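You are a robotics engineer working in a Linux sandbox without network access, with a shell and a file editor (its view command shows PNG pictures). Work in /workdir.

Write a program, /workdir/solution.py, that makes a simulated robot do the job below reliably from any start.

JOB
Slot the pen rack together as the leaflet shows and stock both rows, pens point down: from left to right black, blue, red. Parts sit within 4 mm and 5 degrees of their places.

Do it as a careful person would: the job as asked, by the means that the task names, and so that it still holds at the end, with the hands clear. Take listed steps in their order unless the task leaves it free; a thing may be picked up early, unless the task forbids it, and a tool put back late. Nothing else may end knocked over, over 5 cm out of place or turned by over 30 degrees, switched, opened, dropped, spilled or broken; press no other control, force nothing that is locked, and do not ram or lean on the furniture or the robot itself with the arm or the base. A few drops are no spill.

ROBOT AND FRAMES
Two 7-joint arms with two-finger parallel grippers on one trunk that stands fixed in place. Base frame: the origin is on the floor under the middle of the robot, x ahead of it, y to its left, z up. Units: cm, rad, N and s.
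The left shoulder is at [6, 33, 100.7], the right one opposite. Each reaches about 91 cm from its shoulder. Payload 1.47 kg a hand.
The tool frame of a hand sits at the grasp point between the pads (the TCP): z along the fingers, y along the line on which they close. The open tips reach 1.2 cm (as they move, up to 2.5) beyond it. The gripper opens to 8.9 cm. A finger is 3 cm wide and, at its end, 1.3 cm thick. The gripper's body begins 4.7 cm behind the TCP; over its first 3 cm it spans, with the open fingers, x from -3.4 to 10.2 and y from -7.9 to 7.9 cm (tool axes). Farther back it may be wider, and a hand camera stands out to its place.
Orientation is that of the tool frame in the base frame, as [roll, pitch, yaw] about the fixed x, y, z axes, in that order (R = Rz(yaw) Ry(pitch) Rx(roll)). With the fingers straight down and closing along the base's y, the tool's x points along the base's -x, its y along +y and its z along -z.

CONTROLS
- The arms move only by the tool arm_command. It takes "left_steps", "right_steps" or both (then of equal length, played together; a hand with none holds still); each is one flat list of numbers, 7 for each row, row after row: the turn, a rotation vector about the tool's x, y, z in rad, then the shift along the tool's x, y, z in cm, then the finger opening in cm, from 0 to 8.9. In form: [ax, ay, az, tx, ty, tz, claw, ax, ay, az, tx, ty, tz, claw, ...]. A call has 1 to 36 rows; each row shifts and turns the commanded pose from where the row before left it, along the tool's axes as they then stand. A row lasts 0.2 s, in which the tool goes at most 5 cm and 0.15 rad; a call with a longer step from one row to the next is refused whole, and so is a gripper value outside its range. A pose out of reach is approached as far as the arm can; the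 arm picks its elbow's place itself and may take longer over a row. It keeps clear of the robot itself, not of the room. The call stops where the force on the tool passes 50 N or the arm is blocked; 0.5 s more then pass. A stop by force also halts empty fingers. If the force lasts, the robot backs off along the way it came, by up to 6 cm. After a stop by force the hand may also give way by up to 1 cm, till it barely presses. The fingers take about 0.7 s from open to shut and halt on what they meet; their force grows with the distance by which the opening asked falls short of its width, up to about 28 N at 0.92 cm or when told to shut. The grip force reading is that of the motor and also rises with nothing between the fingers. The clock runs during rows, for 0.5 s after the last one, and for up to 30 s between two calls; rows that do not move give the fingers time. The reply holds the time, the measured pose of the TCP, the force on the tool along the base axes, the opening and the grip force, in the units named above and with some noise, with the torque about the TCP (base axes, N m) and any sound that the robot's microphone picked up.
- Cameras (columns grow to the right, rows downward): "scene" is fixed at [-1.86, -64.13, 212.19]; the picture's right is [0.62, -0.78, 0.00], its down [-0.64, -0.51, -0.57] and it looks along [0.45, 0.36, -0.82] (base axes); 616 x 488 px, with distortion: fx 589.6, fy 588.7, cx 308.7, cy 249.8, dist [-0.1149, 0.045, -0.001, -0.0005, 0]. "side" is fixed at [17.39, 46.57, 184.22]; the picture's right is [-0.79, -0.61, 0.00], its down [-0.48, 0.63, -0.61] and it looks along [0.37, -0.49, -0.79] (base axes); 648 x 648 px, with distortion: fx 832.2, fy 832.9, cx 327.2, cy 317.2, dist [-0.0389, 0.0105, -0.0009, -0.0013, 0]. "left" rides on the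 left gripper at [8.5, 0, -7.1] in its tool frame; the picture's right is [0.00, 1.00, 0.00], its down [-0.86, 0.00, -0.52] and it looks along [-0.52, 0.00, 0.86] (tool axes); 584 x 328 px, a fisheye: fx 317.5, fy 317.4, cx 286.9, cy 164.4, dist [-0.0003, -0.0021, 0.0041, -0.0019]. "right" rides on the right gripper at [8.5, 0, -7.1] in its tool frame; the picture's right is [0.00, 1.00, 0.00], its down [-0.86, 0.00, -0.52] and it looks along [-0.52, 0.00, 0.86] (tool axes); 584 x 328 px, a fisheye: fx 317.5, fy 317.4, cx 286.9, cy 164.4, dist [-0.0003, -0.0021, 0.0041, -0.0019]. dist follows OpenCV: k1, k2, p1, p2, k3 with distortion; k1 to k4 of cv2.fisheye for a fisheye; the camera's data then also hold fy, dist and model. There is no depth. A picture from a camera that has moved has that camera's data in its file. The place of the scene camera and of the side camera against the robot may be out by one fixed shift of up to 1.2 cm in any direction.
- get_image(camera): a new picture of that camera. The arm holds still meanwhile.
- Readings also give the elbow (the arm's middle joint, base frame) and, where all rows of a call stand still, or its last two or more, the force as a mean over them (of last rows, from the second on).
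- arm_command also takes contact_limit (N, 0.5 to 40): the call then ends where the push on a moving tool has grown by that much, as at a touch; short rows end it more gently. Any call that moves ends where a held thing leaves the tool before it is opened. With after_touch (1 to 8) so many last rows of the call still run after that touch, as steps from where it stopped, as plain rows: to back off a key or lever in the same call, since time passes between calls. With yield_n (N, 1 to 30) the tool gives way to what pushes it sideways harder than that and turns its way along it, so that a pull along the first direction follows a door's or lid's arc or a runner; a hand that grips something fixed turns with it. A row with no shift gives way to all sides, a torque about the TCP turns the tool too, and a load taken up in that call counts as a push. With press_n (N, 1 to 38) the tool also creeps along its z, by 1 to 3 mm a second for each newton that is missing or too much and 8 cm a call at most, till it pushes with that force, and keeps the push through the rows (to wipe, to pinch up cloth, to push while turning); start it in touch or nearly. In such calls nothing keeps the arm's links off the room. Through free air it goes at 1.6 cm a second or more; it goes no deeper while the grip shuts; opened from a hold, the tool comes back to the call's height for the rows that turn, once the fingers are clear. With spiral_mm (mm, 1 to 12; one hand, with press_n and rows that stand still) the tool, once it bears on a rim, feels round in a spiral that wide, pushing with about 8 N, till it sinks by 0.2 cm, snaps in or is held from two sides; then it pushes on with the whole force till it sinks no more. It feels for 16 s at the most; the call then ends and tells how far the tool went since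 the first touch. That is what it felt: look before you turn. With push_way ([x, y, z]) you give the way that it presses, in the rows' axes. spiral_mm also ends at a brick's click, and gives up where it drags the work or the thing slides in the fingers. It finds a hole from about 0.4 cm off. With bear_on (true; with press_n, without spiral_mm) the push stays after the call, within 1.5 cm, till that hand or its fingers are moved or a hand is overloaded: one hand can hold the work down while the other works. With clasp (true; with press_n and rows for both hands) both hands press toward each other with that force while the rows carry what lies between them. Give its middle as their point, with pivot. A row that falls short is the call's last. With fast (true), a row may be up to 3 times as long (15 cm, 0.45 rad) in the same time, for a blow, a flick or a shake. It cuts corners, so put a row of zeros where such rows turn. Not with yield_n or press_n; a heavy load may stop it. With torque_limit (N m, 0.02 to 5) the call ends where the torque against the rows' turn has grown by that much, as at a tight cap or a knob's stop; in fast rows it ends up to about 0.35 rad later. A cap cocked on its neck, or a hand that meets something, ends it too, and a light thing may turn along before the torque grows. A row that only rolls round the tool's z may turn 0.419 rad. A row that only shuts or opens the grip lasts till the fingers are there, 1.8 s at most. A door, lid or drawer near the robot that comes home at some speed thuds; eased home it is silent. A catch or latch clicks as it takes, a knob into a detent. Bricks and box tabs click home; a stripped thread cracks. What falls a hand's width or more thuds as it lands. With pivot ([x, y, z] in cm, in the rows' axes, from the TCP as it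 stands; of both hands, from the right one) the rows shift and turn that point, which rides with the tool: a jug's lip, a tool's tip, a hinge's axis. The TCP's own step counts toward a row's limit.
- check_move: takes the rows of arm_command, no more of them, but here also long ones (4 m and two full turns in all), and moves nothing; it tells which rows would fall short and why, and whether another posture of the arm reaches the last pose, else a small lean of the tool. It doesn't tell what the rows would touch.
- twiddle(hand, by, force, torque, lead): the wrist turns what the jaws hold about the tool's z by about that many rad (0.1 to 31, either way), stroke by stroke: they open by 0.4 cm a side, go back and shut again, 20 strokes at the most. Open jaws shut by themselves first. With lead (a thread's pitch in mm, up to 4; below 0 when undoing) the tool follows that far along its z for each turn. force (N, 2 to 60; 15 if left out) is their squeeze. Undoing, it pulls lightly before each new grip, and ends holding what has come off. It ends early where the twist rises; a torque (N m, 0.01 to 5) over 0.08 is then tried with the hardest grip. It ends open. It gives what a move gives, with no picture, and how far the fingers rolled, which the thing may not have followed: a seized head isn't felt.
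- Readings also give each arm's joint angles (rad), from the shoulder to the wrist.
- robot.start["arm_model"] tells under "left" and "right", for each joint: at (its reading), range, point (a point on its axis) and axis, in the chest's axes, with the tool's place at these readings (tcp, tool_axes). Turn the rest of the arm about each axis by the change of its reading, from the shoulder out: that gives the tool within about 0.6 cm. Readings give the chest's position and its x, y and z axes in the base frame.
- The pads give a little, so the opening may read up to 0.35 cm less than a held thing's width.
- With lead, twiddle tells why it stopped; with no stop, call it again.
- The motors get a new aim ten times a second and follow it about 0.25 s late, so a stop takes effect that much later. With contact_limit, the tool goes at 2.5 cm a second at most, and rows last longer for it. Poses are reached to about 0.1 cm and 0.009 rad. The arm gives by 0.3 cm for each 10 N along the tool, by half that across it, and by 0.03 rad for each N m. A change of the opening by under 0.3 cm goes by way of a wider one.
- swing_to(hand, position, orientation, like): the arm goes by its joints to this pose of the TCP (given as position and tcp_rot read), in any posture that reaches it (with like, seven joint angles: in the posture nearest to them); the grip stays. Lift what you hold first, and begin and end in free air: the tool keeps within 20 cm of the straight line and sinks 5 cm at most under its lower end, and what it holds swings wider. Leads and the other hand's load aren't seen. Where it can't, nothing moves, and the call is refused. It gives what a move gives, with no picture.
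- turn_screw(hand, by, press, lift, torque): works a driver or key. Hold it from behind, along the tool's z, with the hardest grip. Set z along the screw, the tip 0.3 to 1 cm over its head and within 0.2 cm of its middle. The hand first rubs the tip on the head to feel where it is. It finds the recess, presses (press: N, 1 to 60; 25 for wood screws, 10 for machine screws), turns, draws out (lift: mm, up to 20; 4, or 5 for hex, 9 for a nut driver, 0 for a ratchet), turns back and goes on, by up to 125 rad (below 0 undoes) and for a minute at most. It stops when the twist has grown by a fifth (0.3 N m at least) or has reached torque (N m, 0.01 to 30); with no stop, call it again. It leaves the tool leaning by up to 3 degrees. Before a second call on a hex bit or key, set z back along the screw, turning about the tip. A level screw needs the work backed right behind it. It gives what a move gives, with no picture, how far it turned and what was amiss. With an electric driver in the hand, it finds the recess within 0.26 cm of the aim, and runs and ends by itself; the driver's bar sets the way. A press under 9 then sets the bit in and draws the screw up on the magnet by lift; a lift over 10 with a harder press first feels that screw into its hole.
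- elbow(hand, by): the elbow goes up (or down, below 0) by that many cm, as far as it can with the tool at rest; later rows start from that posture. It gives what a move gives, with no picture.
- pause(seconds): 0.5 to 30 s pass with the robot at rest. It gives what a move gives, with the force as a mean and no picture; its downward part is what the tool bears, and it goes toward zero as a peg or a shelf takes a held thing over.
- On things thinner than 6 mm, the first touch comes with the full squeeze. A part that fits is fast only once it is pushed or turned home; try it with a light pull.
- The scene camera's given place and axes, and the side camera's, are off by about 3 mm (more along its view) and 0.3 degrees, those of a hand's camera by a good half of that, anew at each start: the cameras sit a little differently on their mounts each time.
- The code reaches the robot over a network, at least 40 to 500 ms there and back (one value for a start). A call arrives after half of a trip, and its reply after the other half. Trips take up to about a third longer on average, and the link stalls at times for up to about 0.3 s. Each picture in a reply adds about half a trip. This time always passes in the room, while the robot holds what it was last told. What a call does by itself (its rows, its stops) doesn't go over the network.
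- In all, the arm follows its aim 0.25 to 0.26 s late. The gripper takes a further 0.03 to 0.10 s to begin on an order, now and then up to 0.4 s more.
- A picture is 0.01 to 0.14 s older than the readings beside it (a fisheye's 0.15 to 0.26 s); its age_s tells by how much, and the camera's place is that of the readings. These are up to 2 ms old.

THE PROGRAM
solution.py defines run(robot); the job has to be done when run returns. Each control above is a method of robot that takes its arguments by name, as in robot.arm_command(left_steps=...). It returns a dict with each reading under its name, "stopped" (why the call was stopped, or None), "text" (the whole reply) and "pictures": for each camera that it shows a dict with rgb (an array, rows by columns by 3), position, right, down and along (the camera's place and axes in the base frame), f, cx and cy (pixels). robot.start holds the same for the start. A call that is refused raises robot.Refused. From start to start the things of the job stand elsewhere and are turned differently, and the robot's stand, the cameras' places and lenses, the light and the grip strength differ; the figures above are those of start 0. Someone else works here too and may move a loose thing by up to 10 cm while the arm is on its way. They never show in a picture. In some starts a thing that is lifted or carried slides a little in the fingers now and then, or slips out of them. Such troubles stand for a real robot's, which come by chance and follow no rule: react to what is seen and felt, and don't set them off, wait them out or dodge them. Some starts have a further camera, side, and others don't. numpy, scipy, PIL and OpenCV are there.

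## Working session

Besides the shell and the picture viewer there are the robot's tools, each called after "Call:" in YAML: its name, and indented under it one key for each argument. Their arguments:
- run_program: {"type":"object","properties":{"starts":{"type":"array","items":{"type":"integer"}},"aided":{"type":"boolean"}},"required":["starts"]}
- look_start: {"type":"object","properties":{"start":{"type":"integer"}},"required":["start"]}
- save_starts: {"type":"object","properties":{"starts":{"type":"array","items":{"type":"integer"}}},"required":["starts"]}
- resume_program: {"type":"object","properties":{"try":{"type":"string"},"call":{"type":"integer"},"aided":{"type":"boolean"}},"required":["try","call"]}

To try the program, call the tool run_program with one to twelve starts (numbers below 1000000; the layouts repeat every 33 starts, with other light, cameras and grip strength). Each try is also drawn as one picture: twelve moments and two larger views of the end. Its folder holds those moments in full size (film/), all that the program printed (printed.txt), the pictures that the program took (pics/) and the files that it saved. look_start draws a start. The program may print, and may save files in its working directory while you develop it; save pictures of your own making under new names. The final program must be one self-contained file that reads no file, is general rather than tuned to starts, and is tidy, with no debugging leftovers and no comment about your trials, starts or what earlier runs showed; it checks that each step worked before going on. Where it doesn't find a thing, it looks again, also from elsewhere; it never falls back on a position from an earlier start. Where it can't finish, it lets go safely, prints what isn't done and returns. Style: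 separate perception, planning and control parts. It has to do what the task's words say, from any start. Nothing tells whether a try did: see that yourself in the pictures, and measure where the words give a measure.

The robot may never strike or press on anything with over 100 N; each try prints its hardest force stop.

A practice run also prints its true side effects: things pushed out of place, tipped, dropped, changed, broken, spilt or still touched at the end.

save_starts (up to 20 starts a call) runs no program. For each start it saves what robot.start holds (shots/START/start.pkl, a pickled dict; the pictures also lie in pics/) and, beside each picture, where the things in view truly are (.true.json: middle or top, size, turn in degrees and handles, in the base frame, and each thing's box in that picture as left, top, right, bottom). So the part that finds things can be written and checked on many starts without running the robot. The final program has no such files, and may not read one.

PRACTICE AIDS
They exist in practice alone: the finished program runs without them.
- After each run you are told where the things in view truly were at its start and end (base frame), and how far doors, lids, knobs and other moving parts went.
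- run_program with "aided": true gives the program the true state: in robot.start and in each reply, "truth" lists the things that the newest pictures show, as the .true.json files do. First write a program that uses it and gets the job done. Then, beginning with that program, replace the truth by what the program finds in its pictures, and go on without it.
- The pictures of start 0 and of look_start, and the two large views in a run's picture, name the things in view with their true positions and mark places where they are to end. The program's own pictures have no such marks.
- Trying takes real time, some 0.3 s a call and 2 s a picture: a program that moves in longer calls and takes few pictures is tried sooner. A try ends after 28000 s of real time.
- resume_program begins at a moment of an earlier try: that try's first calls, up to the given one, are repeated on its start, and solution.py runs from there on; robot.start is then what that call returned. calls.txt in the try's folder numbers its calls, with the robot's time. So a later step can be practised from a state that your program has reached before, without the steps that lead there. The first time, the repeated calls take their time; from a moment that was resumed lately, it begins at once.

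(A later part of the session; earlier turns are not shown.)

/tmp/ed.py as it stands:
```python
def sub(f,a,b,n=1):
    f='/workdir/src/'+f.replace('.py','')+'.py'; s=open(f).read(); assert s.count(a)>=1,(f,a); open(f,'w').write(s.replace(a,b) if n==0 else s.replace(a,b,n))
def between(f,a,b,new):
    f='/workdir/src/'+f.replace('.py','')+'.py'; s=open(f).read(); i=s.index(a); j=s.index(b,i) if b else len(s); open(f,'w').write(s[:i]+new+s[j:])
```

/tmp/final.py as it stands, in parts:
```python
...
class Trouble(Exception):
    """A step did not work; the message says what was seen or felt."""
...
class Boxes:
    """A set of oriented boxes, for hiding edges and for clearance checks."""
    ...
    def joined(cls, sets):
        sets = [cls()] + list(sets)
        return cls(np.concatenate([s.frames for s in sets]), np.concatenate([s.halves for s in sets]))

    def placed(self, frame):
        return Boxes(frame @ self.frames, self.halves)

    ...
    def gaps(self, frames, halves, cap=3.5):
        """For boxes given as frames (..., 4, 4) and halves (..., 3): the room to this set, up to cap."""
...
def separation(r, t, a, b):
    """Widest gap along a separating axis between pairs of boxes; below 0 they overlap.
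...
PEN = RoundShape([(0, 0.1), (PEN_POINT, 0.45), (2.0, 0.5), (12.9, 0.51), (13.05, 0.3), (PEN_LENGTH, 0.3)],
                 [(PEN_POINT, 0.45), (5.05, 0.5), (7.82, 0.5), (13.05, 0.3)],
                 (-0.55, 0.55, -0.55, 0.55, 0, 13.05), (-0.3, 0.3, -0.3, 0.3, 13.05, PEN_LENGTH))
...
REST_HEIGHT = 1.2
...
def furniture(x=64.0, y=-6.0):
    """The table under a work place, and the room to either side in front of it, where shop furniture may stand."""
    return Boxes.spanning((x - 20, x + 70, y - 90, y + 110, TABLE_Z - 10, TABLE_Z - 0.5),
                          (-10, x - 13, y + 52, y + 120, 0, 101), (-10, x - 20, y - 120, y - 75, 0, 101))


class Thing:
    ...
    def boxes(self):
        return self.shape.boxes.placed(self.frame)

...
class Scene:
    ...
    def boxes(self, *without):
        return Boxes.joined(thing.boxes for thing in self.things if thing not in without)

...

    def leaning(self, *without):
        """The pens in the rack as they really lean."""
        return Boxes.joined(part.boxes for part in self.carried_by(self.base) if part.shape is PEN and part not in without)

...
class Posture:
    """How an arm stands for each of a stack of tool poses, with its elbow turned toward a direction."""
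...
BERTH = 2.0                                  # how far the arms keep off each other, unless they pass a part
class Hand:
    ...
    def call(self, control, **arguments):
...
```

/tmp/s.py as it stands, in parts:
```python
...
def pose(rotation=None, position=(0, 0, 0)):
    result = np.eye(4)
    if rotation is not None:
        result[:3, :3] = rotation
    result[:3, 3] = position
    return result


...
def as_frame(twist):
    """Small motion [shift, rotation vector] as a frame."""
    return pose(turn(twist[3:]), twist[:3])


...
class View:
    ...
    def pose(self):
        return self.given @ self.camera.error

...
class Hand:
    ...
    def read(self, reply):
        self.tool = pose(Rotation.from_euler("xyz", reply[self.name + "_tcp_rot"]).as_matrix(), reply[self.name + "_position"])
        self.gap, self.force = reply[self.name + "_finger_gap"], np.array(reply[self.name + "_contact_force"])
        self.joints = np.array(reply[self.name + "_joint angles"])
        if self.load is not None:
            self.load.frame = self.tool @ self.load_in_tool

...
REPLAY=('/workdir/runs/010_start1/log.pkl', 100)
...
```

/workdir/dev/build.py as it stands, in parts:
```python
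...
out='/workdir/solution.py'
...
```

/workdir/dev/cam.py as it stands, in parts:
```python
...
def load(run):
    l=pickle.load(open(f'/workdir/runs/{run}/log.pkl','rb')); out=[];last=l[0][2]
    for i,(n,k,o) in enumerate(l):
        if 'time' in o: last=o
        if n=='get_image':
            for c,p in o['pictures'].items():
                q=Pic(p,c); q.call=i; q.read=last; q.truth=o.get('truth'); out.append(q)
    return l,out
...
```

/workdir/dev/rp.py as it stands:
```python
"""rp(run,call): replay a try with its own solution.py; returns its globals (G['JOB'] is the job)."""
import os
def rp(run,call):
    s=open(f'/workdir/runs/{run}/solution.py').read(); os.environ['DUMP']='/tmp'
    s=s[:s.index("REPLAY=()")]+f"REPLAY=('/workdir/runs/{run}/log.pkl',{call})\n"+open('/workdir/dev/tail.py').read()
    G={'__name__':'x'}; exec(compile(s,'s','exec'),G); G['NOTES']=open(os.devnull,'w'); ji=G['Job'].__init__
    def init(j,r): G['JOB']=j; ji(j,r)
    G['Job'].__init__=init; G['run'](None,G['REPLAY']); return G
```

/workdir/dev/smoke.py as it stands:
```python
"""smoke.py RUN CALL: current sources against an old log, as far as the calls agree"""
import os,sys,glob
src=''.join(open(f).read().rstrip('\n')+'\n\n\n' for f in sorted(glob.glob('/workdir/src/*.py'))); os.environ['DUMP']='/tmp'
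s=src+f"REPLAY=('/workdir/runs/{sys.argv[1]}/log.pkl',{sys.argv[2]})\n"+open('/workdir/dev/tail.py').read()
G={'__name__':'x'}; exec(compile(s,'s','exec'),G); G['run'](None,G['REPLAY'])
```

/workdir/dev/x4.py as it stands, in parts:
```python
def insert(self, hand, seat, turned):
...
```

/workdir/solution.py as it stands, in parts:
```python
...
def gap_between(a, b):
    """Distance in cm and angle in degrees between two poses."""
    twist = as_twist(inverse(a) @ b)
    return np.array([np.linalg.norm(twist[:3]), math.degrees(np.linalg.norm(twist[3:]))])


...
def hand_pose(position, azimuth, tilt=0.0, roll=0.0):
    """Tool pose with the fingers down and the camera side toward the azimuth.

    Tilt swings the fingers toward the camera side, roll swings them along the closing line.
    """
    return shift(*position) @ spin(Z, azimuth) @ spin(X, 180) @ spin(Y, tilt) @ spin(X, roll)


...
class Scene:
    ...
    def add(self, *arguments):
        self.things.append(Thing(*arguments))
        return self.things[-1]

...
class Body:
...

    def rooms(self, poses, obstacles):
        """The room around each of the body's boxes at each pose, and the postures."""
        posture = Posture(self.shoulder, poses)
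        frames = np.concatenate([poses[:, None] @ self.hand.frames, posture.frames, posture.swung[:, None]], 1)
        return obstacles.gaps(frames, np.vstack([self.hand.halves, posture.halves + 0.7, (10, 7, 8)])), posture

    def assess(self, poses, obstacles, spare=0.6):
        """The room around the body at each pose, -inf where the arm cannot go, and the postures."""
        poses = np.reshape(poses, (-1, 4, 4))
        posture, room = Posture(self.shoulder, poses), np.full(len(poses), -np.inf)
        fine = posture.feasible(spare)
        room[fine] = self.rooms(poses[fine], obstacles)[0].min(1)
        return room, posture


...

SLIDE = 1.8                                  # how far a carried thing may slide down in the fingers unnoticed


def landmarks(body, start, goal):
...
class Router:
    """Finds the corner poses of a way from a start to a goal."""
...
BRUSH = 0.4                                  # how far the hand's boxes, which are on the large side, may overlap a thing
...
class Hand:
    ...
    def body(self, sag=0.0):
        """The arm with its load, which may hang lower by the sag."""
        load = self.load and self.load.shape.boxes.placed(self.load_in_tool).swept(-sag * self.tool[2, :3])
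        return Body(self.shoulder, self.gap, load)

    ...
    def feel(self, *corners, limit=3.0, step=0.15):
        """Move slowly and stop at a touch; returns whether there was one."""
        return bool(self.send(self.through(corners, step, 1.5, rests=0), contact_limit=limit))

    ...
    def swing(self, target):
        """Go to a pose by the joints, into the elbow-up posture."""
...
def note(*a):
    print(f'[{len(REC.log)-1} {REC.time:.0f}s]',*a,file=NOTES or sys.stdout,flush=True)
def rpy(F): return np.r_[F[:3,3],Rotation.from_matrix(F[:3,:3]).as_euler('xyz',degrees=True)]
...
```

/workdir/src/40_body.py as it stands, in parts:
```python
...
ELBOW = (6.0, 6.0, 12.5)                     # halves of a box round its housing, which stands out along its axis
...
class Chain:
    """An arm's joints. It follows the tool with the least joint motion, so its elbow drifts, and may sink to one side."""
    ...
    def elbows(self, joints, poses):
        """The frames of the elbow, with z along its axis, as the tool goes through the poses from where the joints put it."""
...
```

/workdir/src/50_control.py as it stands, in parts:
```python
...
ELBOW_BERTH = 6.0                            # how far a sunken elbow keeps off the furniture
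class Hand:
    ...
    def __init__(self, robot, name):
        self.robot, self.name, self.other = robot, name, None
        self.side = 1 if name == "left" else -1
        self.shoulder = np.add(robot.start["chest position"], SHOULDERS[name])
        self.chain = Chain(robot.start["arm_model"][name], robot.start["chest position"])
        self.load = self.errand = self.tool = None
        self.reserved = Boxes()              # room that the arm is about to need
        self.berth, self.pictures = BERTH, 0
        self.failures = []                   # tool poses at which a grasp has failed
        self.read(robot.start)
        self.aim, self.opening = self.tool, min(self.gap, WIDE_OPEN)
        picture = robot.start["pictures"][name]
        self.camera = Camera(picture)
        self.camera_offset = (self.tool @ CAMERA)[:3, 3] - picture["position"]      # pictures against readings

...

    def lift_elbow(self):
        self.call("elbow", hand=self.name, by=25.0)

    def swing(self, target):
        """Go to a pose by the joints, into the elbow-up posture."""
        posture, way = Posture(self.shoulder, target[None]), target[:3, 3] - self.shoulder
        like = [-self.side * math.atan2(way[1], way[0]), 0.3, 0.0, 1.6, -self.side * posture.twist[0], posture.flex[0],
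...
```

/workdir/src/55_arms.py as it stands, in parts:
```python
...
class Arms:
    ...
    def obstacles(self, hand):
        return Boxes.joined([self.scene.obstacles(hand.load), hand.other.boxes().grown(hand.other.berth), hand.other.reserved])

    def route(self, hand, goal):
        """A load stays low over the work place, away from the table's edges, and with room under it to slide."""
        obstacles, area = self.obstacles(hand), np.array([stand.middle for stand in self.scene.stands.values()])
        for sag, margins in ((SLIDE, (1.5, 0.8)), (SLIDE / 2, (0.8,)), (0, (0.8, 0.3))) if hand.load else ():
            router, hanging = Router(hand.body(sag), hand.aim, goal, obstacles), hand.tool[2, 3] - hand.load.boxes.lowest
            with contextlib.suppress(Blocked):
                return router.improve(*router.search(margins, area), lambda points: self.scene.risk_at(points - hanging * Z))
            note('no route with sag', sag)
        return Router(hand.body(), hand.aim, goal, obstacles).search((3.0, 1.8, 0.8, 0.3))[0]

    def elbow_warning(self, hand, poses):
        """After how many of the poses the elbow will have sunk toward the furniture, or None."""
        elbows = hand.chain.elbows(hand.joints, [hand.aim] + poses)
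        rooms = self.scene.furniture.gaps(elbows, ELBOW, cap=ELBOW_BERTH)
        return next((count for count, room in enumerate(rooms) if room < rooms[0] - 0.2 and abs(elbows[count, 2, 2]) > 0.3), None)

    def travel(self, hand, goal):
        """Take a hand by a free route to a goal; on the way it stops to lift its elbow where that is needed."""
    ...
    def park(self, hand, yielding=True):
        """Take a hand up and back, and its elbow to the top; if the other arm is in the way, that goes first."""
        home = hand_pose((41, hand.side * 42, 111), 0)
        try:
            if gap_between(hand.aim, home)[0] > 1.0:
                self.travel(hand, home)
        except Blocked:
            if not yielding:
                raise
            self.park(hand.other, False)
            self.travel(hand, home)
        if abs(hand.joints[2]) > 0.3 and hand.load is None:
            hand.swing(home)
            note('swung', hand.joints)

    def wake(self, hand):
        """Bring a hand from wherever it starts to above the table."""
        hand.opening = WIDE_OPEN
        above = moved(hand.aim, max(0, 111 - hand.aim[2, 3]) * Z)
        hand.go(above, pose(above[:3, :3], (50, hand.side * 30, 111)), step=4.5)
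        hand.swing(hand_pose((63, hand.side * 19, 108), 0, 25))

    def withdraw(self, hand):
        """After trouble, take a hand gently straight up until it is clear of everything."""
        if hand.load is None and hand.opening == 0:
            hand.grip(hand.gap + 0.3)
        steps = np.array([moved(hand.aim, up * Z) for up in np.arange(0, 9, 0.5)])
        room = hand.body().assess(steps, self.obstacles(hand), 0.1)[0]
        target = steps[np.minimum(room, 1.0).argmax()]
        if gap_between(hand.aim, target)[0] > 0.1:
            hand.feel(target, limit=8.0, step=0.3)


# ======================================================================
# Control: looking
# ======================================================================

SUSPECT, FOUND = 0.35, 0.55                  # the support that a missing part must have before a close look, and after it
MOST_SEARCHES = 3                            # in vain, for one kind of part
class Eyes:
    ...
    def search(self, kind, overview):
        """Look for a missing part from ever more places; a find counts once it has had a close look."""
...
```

```bash
cd /workdir && cat > /tmp/b.py <<'E'
import glob,pickle,time,numpy as np
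src=''.join(open(f).read()+'\n\n' for f in sorted(glob.glob('/workdir/src/*.py'))); exec(src)
np.set_printoptions(precision=2,suppress=True,linewidth=200)
D=pickle.load(open('/workdir/cases/motions.pkl','rb'))
for run,i,s in (('032_start47', 437, 'left'),('032_start41', 118, 'right'),('032_start30', 117, 'right')):
    L=D[run]; C=Chain(L[0][2]['arm_model'][s],L[0][2]['chest position']); prev=next(o for _,_,o in L[i-1::-1] if 'left_elbow' in o); n,k,o=L[i]
    T=pose(Rotation.from_euler('xyz',prev[s+'_tcp_rot']).as_matrix(),prev[s+'_position']); P=[T]
    for r in np.reshape(k[s+'_steps'],(-1,7)): P.append(P[-1]@as_frame(np.r_[r[3:6],r[:3]]))
    e=C.elbows(np.array(prev[s+'_joint angles']),P)
    print(run,i,s,len(P),o['time']-prev['time'],prev[s+'_joint angles'],o[s+'_joint angles'],'real',o[s+'_elbow'],'pred',e[-1,:3,3]); print(np.c_[e[:,:3,3],e[:,2,2]][::3]); print(o['text'].split('\n')[-3:])
E
OMP_NUM_THREADS=1 python3 /tmp/b.py; python3 dev/build.py --replay 033_start120 494 --out /tmp/s.py && cd /tmp && DUMP=/tmp OMP_NUM_THREADS=1 python3 -c "
exec(open('/tmp/s.py').read()); run(None,REPLAY)" | tail -5 | cut -c1-200; head -3 /workdir/runs/033_start120/calls.txt; sed -n '492,499p' /workdir/runs/033_start120/calls.txt | cut -c1-150
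```

```text
032_start47 437 left 19 8.0 [-0.545, -0.396, 0.227, 2.009, 0.086, 1.518, -0.339] [0.583, 0.44, 0.646, 2.096, -1.546, 1.459, 2.159] real [17.81, 21.4, 125.21] pred [-11.89   9.24 101.73]
[[  0.98  28.58 129.7    0.09]
 [-10.37  23.67 123.74   0.31]
 [-16.82  22.7  116.79   0.7 ]
 [-18.94  18.32 107.64   0.97]
 [-17.3   14.59 102.64   0.99]
 [-13.76  10.78 101.9    0.99]
 [-11.89   9.24 101.73   0.99]]
["left joints allow a turn about the tool's z of: [5.061, -0.873]", 'chest position: [-0.0, 0.01, 100.7]', 'chest axes: [[1.0, 0.0, 0.0], [0.0, 1.0, 0.0], [0.0, 0.0, 1.0]]']
032_start41 118 right 20 6.899999999999977 [-0.387, -0.393, 0.106, 2.007, 0.044, 1.524, -0.291] [0.723, 0.637, 0.426, 1.812, -1.649, 1.361, 0.951] real [20.54, -17.17, 121.57] pred [ -1.    -6.14 111.4 ]
[[  0.25 -30.07 129.75  -0.04]
 [ -6.6  -27.84 127.16  -0.19]
 [ -9.07 -26.68 125.57  -0.4 ]
 [ -8.48 -21.75 124.13  -0.61]
 [ -9.51 -13.65 117.13  -0.81]
 [ -7.15  -9.35 113.06  -0.86]
 [ -1.    -6.14 111.4   -0.86]]
["right joints allow a turn about the tool's z of: [2.094, -4.014]", 'chest position: [0.0, -0.02, 100.69]', 'chest axes: [[1.0, 0.0, 0.0], [0.0, 1.0, 0.0], [0.0, 0.0, 1.0]]']
032_start30 117 right 20 6.5 [-0.309, -0.386, 0.044, 2.016, 0.016, 1.513, -0.269] [-1.319, -0.836, 2.187, 1.89, -0.712, 0.77, 0.346] real [4.32, -8.85, 117.9] pred [ 26.73 -21.23 118.54]
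[[  0.18 -30.9  129.83  -0.02]
 [ -3.99 -29.62 128.55  -0.11]
 [ -5.69 -28.9  127.78  -0.23]
 [ -4.18 -27.85 128.21  -0.3 ]
 [  5.01 -26.89 129.83  -0.18]
 [ 24.11 -27.35 123.65   0.49]
 [ 26.73 -21.23 118.54   0.58]]
["right joints allow a turn about the tool's z of: [3.491, -3.491]", 'chest position: [0.0, 0.0, 100.71]', 'chest axes: [[1.0, 0.0, 0.0], [0.0, 1.0, 0.0], [0.0, 0.0, 1.0]]']
[492 858s] l arm_c {'contact_limit': 3.0} [ 67.91 -23.99  84.77] F [-0.3  0.   0.9] gap 2.03 
[492 858s] at [-0.07  0.05 -0.02  0.04  0.13  0.2 ] False
[493 859s] gripped 1.09 [0.  0.1 0.4] [-0.07  0.01 -0.1   0.38  0.24 -0.13]
ENDOFLOG end
[494 862s] cpu 159 rss 381
1 3.6 s arm_command
2 7.4 s swing_to
3 10.8 s arm_command
492 857.6 s arm_command
493 858.6 s arm_command
494 862.2 s arm_command
495 864.0 s check_move
496 868.5 s arm_command
497 868.7 s get_image
498 868.9 s check_move
499 871.2 s arm_command
```

```bash
cd /workdir && python3 dev/build.py --replay 033_start120 494
```

```text
(no output)
```

Call:
resume_program:
  try: "033_start120"
  call: 494

```text
start 120: the program ran to its end; ended at 1491 s after 281 calls; force stops 0; side effects: none; picture: runs/034_start120/film.png
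truly, at the start (base frame, cm): side panel middle [63.0, 26.0, 80.8], turned -37.0 degrees; hole plate middle [80.1, -1.4, 75.4], turned -89.0 degrees; side panel middle [66.6, 23.3, 80.8], turned 143.0 degrees; hole plate middle [86.3, -1.4, 75.4], turned -89.0 degrees; header panel middle [70.5, 20.3, 80.8], turned -127.0 degrees; click pen middle [68.6, -21.2, 81.7], turned -93.0 degrees; click pen middle [68.5, -25.3, 81.7], turned -23.0 degrees; click pen middle [68.3, -29.3, 81.7], turned 47.0 degrees; click pen middle [73.3, -21.1, 81.7], turned 117.0 degrees; click pen middle [73.1, -25.5, 81.7], turned -173.0 degrees; click pen middle [73.0, -29.8, 81.7], turned -103.0 degrees; arm sleeve pack middle [38.0, 65.0, 98.1], turned -6.0 degrees; arm sleeve pack middle [22.0, 65.0, 98.1], turned -1.0 degrees; date bag middle [36.0, 65.6, 65.4], turned 3.0 degrees
truly, at the end (base frame, cm): side panel middle [65.9, -10.0, 80.8], turned -90.0 degrees; hole plate middle [80.1, -1.4, 75.4], turned -89.0 degrees; side panel middle [65.9, 3.5, 80.8], turned -90.0 degrees; hole plate middle [62.1, -3.4, 80.7], turned -91.0 degrees; header panel middle [71.1, -3.3, 91.1], turned -91.0 degrees; click pen middle [68.9, -9.9, 84.2], turned -80.0 degrees; click pen middle [59.7, -20.1, 74.5], turned 73.0 degrees; click pen middle [68.4, -29.3, 81.7], turned 48.0 degrees; click pen middle [73.4, -21.0, 81.7], turned 118.0 degrees; click pen middle [63.8, -8.0, 81.2], turned 113.0 degrees; click pen middle [16.3, 7.7, 5.1], turned 16.0 degrees; arm sleeve pack middle [38.0, 65.0, 98.1], turned -6.0 degrees; arm sleeve pack middle [22.0, 65.0, 98.1], turned -1.0 degrees
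Trouble: the pen and the rack do not show as they should.
Trouble: the pen and the rack do not show as they should.
Trouble: the pen and the rack do not show as they should.
solution.py:2535: UserWarning: Gimbal lock detected. Setting third angle to zero since it is not possible to uniquely determine all angles.
  self.grip(transfer, [giver.look()])
Trouble: the pen and the rack do not show as they should.
Trouble: the pen and the rack do not show as they should.
Trouble: there is no free way for the arm.
Trouble: the pen and the rack do not show as they should.
Not in place: black pen of the front row.
```

View /workdir/runs/034_start120/film.png

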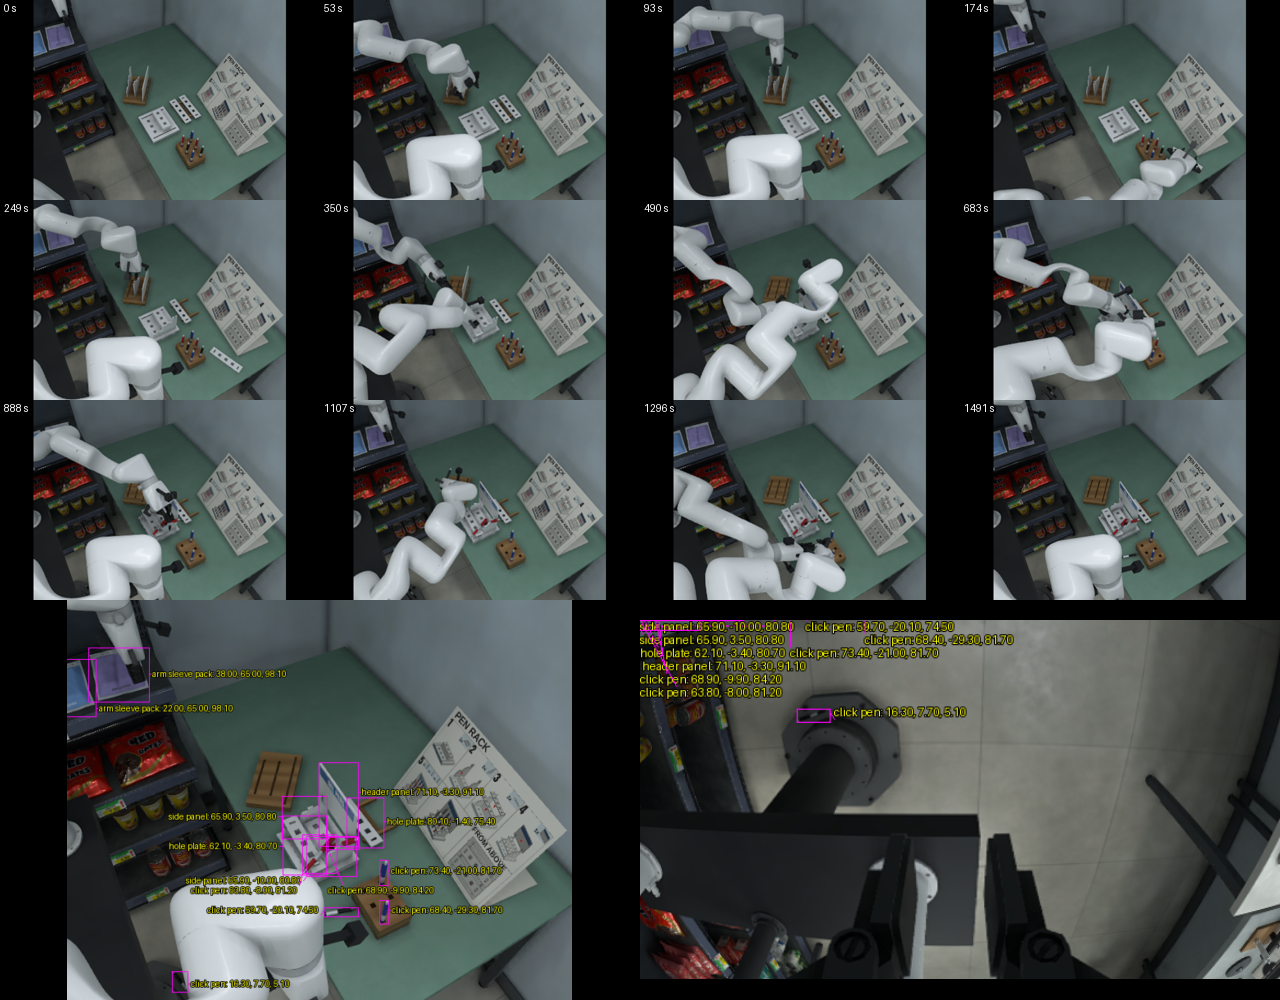

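```bash
cd /workdir; grep -n -E "ELBOW|lifted|elbow|leant|TROUBLE" runs/034_start120/notes.txt | cut -c1-260; sed -n '676,700p' runs/034_start120/notes.txt | cut -c1-200; ls runs/034_start120 runs/034_start120/pics | head -20
```

```text
677:[496 886s] ELBOW left 6 14 [ 33.82  35.14 111.56] [-0.24  1.15  1.3   1.42 -0.67  0.58 -0.59] [ 64.51 -14.01  97.5 ]
678:[497 888s] l elbow {} [ 64.6  -14.02  97.56] F [-0.2 -0.5 -0.7] gap 1.04 left hand out of reach, approached as far as the arm can: row 1
679:[497 888s] lifted [ 26.65  25.62 120.43] [ 0.24  0.68  0.45  1.42  0.67  0.58 -1.36] [ 64.6  -14.02  97.56]
691:[510 917s] TROUBLE the pen and the rack do not show as they should
713:[534 967s] TROUBLE the pen and the rack do not show as they should
738:[562 1022s] TROUBLE the pen and the rack do not show as they should
802:[636 1180s] TROUBLE the pen and the rack do not show as they should
828:[665 1244s] TROUBLE the pen and the rack do not show as they should
871:[712 1345s] TROUBLE there is no free way for the arm
915:[763 1447s] TROUBLE the pen and the rack do not show as they should
[493 859s] gripped 1.09 [0.  0.1 0.4] [-0.07  0.01 -0.1   0.38  0.24 -0.13]
[496 886s] ELBOW left 6 14 [ 33.82  35.14 111.56] [-0.24  1.15  1.3   1.42 -0.67  0.58 -0.59] [ 64.51 -14.01  97.5 ]
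[497 888s] l elbow {} [ 64.6  -14.02  97.56] F [-0.2 -0.5 -0.7] gap 1.04 left hand out of reach, approached as far as the arm can: row 1
[497 888s] lifted [ 26.65  25.62 120.43] [ 0.24  0.68  0.45  1.42  0.67  0.58 -1.36] [ 64.6  -14.02  97.56]
[498 892s] trim [-0.18 -0.04  0.05] [ 0.05 -0.11 -0.2 ]
[498 892s] l travel 3 [  61.82    1.73   94.57 -179.79  -50.19  -90.53] q [-0.14  0.51  0.53  1.72  0.81  0.87 -1.8 ]
[501 896s] trim [0.08 0.27 0.2 ] [-0.12 -0.07 -0.21]
[501 896s] r travel 1 [  63.58  -13.54   90.77 -122.78    0.11  -14.5 ] q [-0.04  0.42  0.13  1.91  1.27  0.94 -0.56]
[502 896s] measure base [65.94 -3.04 74.   -0.   -0.01 -0.06] d [-0.01 -0.08 -0.    0.01  0.01  0.12] 230 763 0.3
[505 905s] trim [-0.02 -0.18 -0.08] [ 0.18 -0.08  0.15]
[505 905s] r travel 2 [  57.58  -12.48   93.29  131.67   27.62 -172.52] q [0.07 0.19 0.06 2.13 1.27 0.89 2.01]
[506 905s] measure base [65.98 -2.98 74.02  0.01  0.   -0.19] d [ 0.03 -0.03  0.02  0.01  0.02 -0.02] 245 804 0.3
[509 917s] trim [-0.14 -0.11 -0.12] [-0.11  0.05 -0.08]
[509 917s] r travel 2 [  59.18   -8.63   97.04 -133.9   -27.62   18.33] q [ 0.19  0.26 -0.03  1.92  1.11  1.03 -1.01]
[510 917s] measure base [65.95 -3.07 74.   -0.    0.02 -0.18] d [ 0.01 -0.11  0.    0.    0.04 -0.01] 273 790 0.34
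[510 917s] TROUBLE the pen and the rack do not show as they should
[513 923s] trim [ 0.05  0.03 -0.05] [-0.19 -0.1  -0.09]
[513 923s] r travel 1 [ 60.1  -20.58 110.83 179.79 -25.1    0.  ] q [ 0.27 -0.07 -0.01  1.86 -0.14  0.93  0.33]
[517 927s] trim [ 0.07 -0.13  0.03] [-0.16 -0.16  0.09]
[517 927s] r travel 1 [ 65.47 -32.   108.48 179.68 -48.07  25.32] q [ 0.3  -0.06 -0.33  2.08  0.8   0.47 -1.08]
[518 927s] measure base [65.96 -3.01 74.01 -0.01 -0.   -0.11] d [ 0.02 -0.05  0.01 -0.    0.02  0.06] 671 1543 0.43
[518 927s] follow base (array([66.04, -3.21, 74.  ,  0.24, -0.27, -1.04]), np.int64(654), 1542, np.float64(0.42))
[518 927s] measure panel holder [ 66.72  23.27  74.     0.06   0.   -37.47] d [ 0.11  0.05  0.01  0.08  0.02 -0.38] 106 156 0.66
[518 927s] measure pen block [ 70.91 -25.2   73.98  -0.    -0.02  -2.23] d [ 0.07 -0.14 -0.02 -0.01 -0.01  1.02] 147 229 0.63
[520 941s] trim [ 0.01 -0.04  0.09] [ 0.03  0.11 -0.  ]
runs/034_start120:
calls.txt
film
film.png
log.pkl
notes.txt
pics
printed.txt
solution.py

runs/034_start120/pics:
549_left.json
549_left.png
552_right.json
552_right.png
553_left.json
553_left.png
556_right.json
556_right.png
557_left.json
```

```bash
cd /workdir && cp keep/final_031.py solution.py && cat > /tmp/e2.py <<'E'
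exec(open('/tmp/ed.py').read())
sub('40_body','''    def rooms(self, poses, obstacles):
        """The room around each of the body's boxes at each pose, and the postures."""''','''    def rooms(self, poses, obstacles, play=0.0):
        """The room around each of the body's boxes at each pose, with some more play for the elbow, and the postures."""''')
sub('40_body','posture.halves + 0.7, (10, 7, 8)]))','posture.halves + 0.7, np.add((7.5, 4.5, 5.5), play)]))')
sub('40_body','''self.rooms(poses[fine], obstacles)[0]''','''self.rooms(poses[fine], obstacles, 2.5)[0]''')
sub('40_body','''"""The room around the body at each pose, -inf where''','''"""The room for the body to stay and work at each pose, -inf where''')
sub('50_control','''        self.chain =''','''        self.home = hand_pose((41, self.side * 42, 111), 0)      # up and back, out of the way
        self.chain =''')
between('55_arms','''        """Take a hand up and back, and its elbow''','''    def wake(''','''        """Take a hand home, and its elbow to the top; if the other arm is in the way, that goes first."""
        try:
            if gap_between(hand.aim, hand.home)[0] > 1.0:
                self.travel(hand, hand.home)
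        except Blocked:
            if not yielding:
                raise
            self.park(hand.other, False)
            self.travel(hand, hand.home)
        if abs(hand.joints[2]) > 0.3 and hand.load is None:
            hand.swing(hand.home)
            note('swung', hand.joints)

''')
sub('55_arms','''straight up until it is clear of everything."""''','''straight up until it is clear of everything; if it is still hemmed in, it feels its way out."""''')
sub('55_arms','''            hand.feel(target, limit=8.0, step=0.3)
''','''            hand.feel(target, limit=8.0, step=0.3)
        if hand.load is None:
            with contextlib.suppress(Blocked):
                corners, margin = Router(hand.body(), hand.aim, hand.home, self.scene.obstacles()).search((TIGHT, 0.0, -BRUSH))
                if margin < TIGHT:
                    note('HEMMED', hand.name, margin, rpy(corners[0]))
                    hand.feel(corners[0], limit=8.0, step=0.4)
''')
sub('55_arms','(0, (0.8, 0.3)))','(0, (0.8, TIGHT)))')
sub('55_arms','(3.0, 1.8, 0.8, 0.3)','(3.0, 1.8, 0.8, TIGHT)')
sub('45_plan','''unnoticed
''','''unnoticed
TIGHT = 0.3                                  # the least room on a way that is taken without feeling
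''')
E
cat /tmp/ed.py; python3 /tmp/e2.py && sed -n 1,105p src/55_arms.py && cat > /tmp/a.py <<'E'
import sys,glob,time; sys.path.insert(0,'dev')
from rp import rp
G=rp('033_start121',108); J=G['JOB']; A=J.arms; h=A.hands[0]; globals().update(G)
home=hand_pose((41,42,111),0); obs=A.obstacles(h)
t=time.time(); c,m=Router(h.body(),h.aim,home,J.scene.obstacles()).search((0.3,0,-0.4)); print('old router, last resort',m,[rpy(x) for x in c],time.time()-t)
N={}; exec(''.join(open(f).read()+'\n\n' for f in sorted(glob.glob('/workdir/src/*.py'))),N)
obs=N['Boxes'](obs.frames,obs.halves)
c,m=N['Router'](N['Body'](h.shoulder,h.gap),h.aim,home,obs).search((3,1.8,.8,.3)); print('new router',m,[rpy(x) for x in c])
E
OMP_NUM_THREADS=1 python3 /tmp/a.py
```

```text
def sub(f,a,b,n=1):
    f='/workdir/src/'+f.replace('.py','')+'.py'; s=open(f).read(); assert s.count(a)>=1,(f,a); open(f,'w').write(s.replace(a,b) if n==0 else s.replace(a,b,n))
def between(f,a,b,new):
    f='/workdir/src/'+f.replace('.py','')+'.py'; s=open(f).read(); i=s.index(a); j=s.index(b,i) if b else len(s); open(f,'w').write(s[:i]+new+s[j:])
# ======================================================================
# Control: getting about
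# ======================================================================

class Arms:
    """Moves both hands among the things of the scene."""

    def __init__(self, robot, scene):
        self.scene, self.hands = scene, (Hand(robot, "left"), Hand(robot, "right"))
        self.hands[0].other, self.hands[1].other = self.hands[::-1]

    @property
    def loaded(self):
        """The hand that holds a part, or None."""
        return next((hand for hand in self.hands if hand.load is not None), None)

    def nearest(self, thing):
        return min(self.hands, key=lambda hand: np.linalg.norm(thing.middle - hand.shoulder))

    def obstacles(self, hand):
        return Boxes.joined([self.scene.obstacles(hand.load), hand.other.boxes().grown(hand.other.berth), hand.other.reserved])

    def route(self, hand, goal):
        """A load stays low over the work place, away from the table's edges, and with room under it to slide."""
        obstacles, area = self.obstacles(hand), np.array([stand.middle for stand in self.scene.stands.values()])
        for sag, margins in ((SLIDE, (1.5, 0.8)), (SLIDE / 2, (0.8,)), (0, (0.8, TIGHT))) if hand.load else ():
            router, hanging = Router(hand.body(sag), hand.aim, goal, obstacles), hand.tool[2, 3] - hand.load.boxes.lowest
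            with contextlib.suppress(Blocked):
                return router.improve(*router.search(margins, area), lambda points: self.scene.risk_at(points - hanging * Z))
            note('no route with sag', sag)
        return Router(hand.body(), hand.aim, goal, obstacles).search((3.0, 1.8, 0.8, TIGHT))[0]

    def elbow_warning(self, hand, poses):
        """After how many of the poses the elbow will have sunk toward the furniture, or None."""
        elbows = hand.chain.elbows(hand.joints, [hand.aim] + poses)
        rooms = self.scene.furniture.gaps(elbows, ELBOW, cap=ELBOW_BERTH)
        return next((count for count, room in enumerate(rooms) if room < rooms[0] - 0.2 and abs(elbows[count, 2, 2]) > 0.3), None)

    def travel(self, hand, goal):
        """Take a hand by a free route to a goal; on the way it stops to lift its elbow where that is needed."""
        route = self.route(hand, goal)
        if not hand.can_pass(route):
            raise Blocked(f"the {hand.name} arm cannot follow its route")
        poses = hand.through(route, 4.5 if hand.load is None else 2.5)
        while poses:
            count = self.elbow_warning(hand, poses)
            hand.glide(poses[:count])
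            poses = poses[count or len(poses):]
            if count:
                note('ELBOW', hand.name, count, len(poses), hand.elbow, hand.joints, hand.tool[:3, 3])
                hand.lift_elbow()
                note('lifted', hand.elbow, hand.joints, hand.tool[:3, 3])
        hand.trim(0.7)
        note(hand.name[0], 'travel', len(route), rpy(hand.tool), 'q', hand.joints)

    def above(self, hand, tool, most=SLIDE + 0.8):
        """The pose as far over a tool pose, up to a limit, as the hand can go straight."""
        steps = np.array([moved(tool, up * Z) for up in np.linspace(0, most, 7)])
        room = hand.body().assess(steps, self.obstacles(hand), 0.3)[0]
        return steps[max(0, np.cumprod(room > min(room[0] - 0.15, 0.3)).sum() - 1)]

    def park(self, hand, yielding=True):
        """Take a hand home, and its elbow to the top; if the other arm is in the way, that goes first."""
        try:
            if gap_between(hand.aim, hand.home)[0] > 1.0:
                self.travel(hand, hand.home)
        except Blocked:
            if not yielding:
                raise
            self.park(hand.other, False)
            self.travel(hand, hand.home)
        if abs(hand.joints[2]) > 0.3 and hand.load is None:
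            hand.swing(hand.home)
            note('swung', hand.joints)

    def wake(self, hand):
        """Bring a hand from wherever it starts to above the table."""
        hand.opening = WIDE_OPEN
        above = moved(hand.aim, max(0, 111 - hand.aim[2, 3]) * Z)
        hand.go(above, pose(above[:3, :3], (50, hand.side * 30, 111)), step=4.5)
        hand.swing(hand_pose((63, hand.side * 19, 108), 0, 25))

    def withdraw(self, hand):
        """After trouble, take a hand gently straight up until it is clear of everything; if it is still hemmed in, it feels its way out."""
        if hand.load is None and hand.opening == 0:
            hand.grip(hand.gap + 0.3)
        steps = np.array([moved(hand.aim, up * Z) for up in np.arange(0, 9, 0.5)])
        room = hand.body().assess(steps, self.obstacles(hand), 0.1)[0]
        target = steps[np.minimum(room, 1.0).argmax()]
        if gap_between(hand.aim, target)[0] > 0.1:
            hand.feel(target, limit=8.0, step=0.3)
        if hand.load is None:
            with contextlib.suppress(Blocked):
                corners, margin = Router(hand.body(), hand.aim, hand.home, self.scene.obstacles()).search((TIGHT, 0.0, -BRUSH))
                if margin < TIGHT:
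                    note('HEMMED', hand.name, margin, rpy(corners[0]))
                    hand.feel(corners[0], limit=8.0, step=0.4)


# ======================================================================
# Control: looking
# ======================================================================

SUSPECT, FOUND = 0.35, 0.55                  # the support that a missing part must have before a close look, and after it
MOST_SEARCHES = 3                            # in vain, for one kind of part
Trouble: there is no free way for the arm.
ENDOFLOG end
old router, last resort 0 [array([  84.46,   44.03,   91.41, -179.7 ,  -28.21,  -20.29]), array([ 41.,  42., 111., 180.,   0.,   0.])] 0.6535398960113525
new router 3 [array([  84.46,   44.03,   91.41, -179.7 ,  -28.21,  -20.29]), array([ 41.,  42., 111., 180.,   0.,   0.])]
```

```bash
cd /workdir && python3 - <<'E'
import pickle
L=pickle.load(open('runs/034_start120/log.pkl','rb')); n,k,o=L[497]; print(n,k,repr(o['stopped']),o['text'].split('\n')[-3:])
E
cat > /tmp/e3.py <<'E'
exec(open('/tmp/ed.py').read())
sub('55_arms','hand.home, self.scene.obstacles()).search','hand.home, self.obstacles(hand)).search')
between('55_arms','''    def elbow_warning(''','''    def travel(''','''    def elbow_warning(self, hand, poses):
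        """After how many of the poses a sinking elbow will have brought the arm near the furniture or a thing, or None."""
        poses = np.array([hand.aim] + poses)
        elbows = hand.chain.elbows(hand.joints, poses)
        arm = Posture(hand.shoulder, poses, elbows[:, :3, 3] - hand.shoulder)
        shares = np.array([self.scene.furniture.gaps(elbows, ELBOW, cap=ELBOW_BERTH) / ELBOW_BERTH,
                           self.scene.obstacles(hand.load).gaps(arm.frames, arm.halves, cap=BERTH).min(1) / BERTH])
        warnings = np.flatnonzero((shares < shares[:, :1] - 0.05).any(0) & (abs(elbows[:, 2, 2]) > 0.3))
        return warnings[0] if len(warnings) else None

''')
sub('55_arms','''straight up until it is clear of everything; if it is still hemmed in, it feels its way out."""''','''straight up until it is clear; if it is still hemmed in, it feels its way out."""''')
E
python3 /tmp/e3.py; python3 dev/build.py --final --out /tmp/final.py; awk 'length>140{print FILENAME": "FNR": "length": "$0}' src/*.py | grep -v "note("
```

```text
elbow {'hand': 'left', 'by': 25.0} None ['right_elbow: [-0.03, -31.64, 129.65]', 'chest position: [0.0, 0.0, 100.7]', 'chest axes: [[1.0, 0.0, 0.0], [0.0, 1.0, 0.0], [0.0, 0.0, 1.0]]']
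used once: ['run']
2790 lines, longest 143
src/10_geometry.py: 190: 141:             np.minimum.at(result, first + near, separation(rotations, centres[mine, :, near].T, self.halves[mine].T, halves[first + near].T))
src/20_shapes.py: 196: 142:     return (abs(offset) < ((0.9, 0.9, 0.6) if shape is PEN else (0.4, 0.8, 0.35))).all() and max(abs(angles)) < (18 if shape is PEN else lean)
src/35_find.py: 82: 143:             for height in (REST_HEIGHT, 0.0) for guess in spot(views, others, "white", PLATE_WIDTH, PLATE_LENGTH, TABLE_Z + height + SHEET, 6)]
src/38_scene.py: 92: 142:         return Boxes.joined([self.furniture] + [thing.shape.boxes.placed(thing.expected if thing.seat and thing.shape is PEN else thing.frame)
src/46_grasp.py: 226: 143:         transfers += [Transfer(taker, part, grasp, way, use - grasp.cost + min(room, 2.5) / 3) for way, room in enumerate(rooms) if room > 0.8]
```

```bash
cd /workdir && sed -n 190,197p src/20_shapes.py; sed -n 78,86p src/35_find.py; cat > /tmp/e4.py <<'E'
exec(open('/tmp/ed.py').read())
sub('10_geometry','''            np.minimum.at(result, first + near, separation(rotations, centres[mine, :, near].T, self.halves[mine].T, halves[first + near].T))''','''            apart = separation(rotations, centres[mine, :, near].T, self.halves[mine].T, halves[first + near].T)
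            np.minimum.at(result, first + near, apart)''')
sub('20_shapes','''    return (abs(offset) < ((0.9, 0.9, 0.6) if shape is PEN else (0.4, 0.8, 0.35))).all() and max(abs(angles)) < (18 if shape is PEN else lean)''','''    play, lean = ((0.9, 0.9, 0.6), 18) if shape is PEN else ((0.4, 0.8, 0.35), lean)
    return (abs(offset) < play).all() and max(abs(angles)) < lean''')
sub('35_find','''for height in (REST_HEIGHT, 0.0) for guess in''','''for height in (REST_HEIGHT, 0.0)
            for guess in''')
between('38_scene','''        return Boxes.joined([self.furniture] + [thing.shape''','''    def leaning(''','''        things = [thing.shape.boxes.placed(thing.expected if thing.seat and thing.shape is PEN else thing.frame)
                  for thing in self.things if thing not in without]
        return Boxes.joined([self.furniture] + things)

''')
sub('46_grasp','''min(room, 2.5) / 3) for way, room''','''min(room, 2.5) / 3)
                      for way, room''')
sub('50_control','''    def lift_elbow(self):
        self.call("elbow", hand=self.name, by=25.0)
''','''    def lift_elbow(self):
        stopped = self.call("elbow", hand=self.name, by=25.0)["stopped"]
        if stopped:
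            self.aim = self.tool
            raise Trouble(f"the {self.name} arm {stopped}")
''')
E
python3 /tmp/e4.py; python3 dev/build.py --final --out /tmp/final.py; OMP_NUM_THREADS=1 timeout 500 python3 dev/smoke.py 033_start115 60 | grep -v -E "trim|measure" | tail -12 | cut -c1-200
```

```text
    return error[:3], np.degrees(error[3:]) * [1, 1, shape is not PEN]


def sits(shape, frame, target, lean=6):
    """Whether a part is all the way down at a place in a stand; the rack may lean, and a pen has play in its hole."""
    offset, angles = misfit(shape, frame, target)
    return (abs(offset) < ((0.9, 0.9, 0.6) if shape is PEN else (0.4, 0.8, 0.35))).all() and max(abs(angles)) < (18 if shape is PEN else lean)


def find_plates(views, others):
    """Fits of a hole plate lying level on its rest or on the table, best first, each at another place."""
    fits = [Fit(PLATE, moved(guess, (height + SHEET / 2) * Z), views, STANDING, others, reaches=(7, 4, 2.5, 2))
            for height in (REST_HEIGHT, 0.0) for guess in spot(views, others, "white", PLATE_WIDTH, PLATE_LENGTH, TABLE_Z + height + SHEET, 6)]
    return distinct(fits, 3.0)


def find_leaflet(views, others):
used once: ['run']
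2798 lines, longest 140
[16 28s] pen red [ 58.49 -23.31  74.69   0.08   0.13  20.15] 145 190 0.74
[16 28s] pen black [ 59.95 -27.28  74.65  -0.18   0.16  20.14] 105 132 0.77
[16 28s] pen blue [ 61.38 -31.28  74.63  -0.46   0.28  20.14] 74 87 0.8
[16 28s] pen blue [ 63.07 -21.58  74.69  -0.1   -0.5   20.15] 132 166 0.77
[16 28s] pen red [ 64.44 -25.55  74.69   0.09   0.13  20.15] 100 112 0.85
[16 28s] pen black [ 65.94 -29.59  74.57  -0.24   0.04  20.15] 90 114 0.76
[18 51s] r travel 1 [ 40.85 -42.01 110.87 179.91   0.06   0.  ] q [-0.17 -0.39 -0.06  2.02 -0.02  1.51 -0.23]
[20 56s] l travel 1 [  58.99  -11.34   91.15 -145.53   -2.64  -44.98] q [ 0.84  0.88  0.09  0.99 -0.69  1.36  0.31]
[23 62s] l travel 1 [ 59.49  -2.77  92.37 176.18   0.    77.98] q [ 0.62  0.59 -0.03  1.37 -0.01  1.12  1.96]
[26 71s] ELBOW left 24 2 [ 30.09  35.63 117.85] [-0.27  0.83  0.82  1.45  0.29  1.08 -1.46] [60.25 -0.32 91.34]
ENDOFLOG replay differs at 27: get_image ['camera'] vs elbow ['hand', 'by']
[26 71s] cpu 19 rss 270
```

```bash
cd /workdir && python3 dev/build.py && rm -f runs/034_start120/log.pkl
```

```text
(no output)
```

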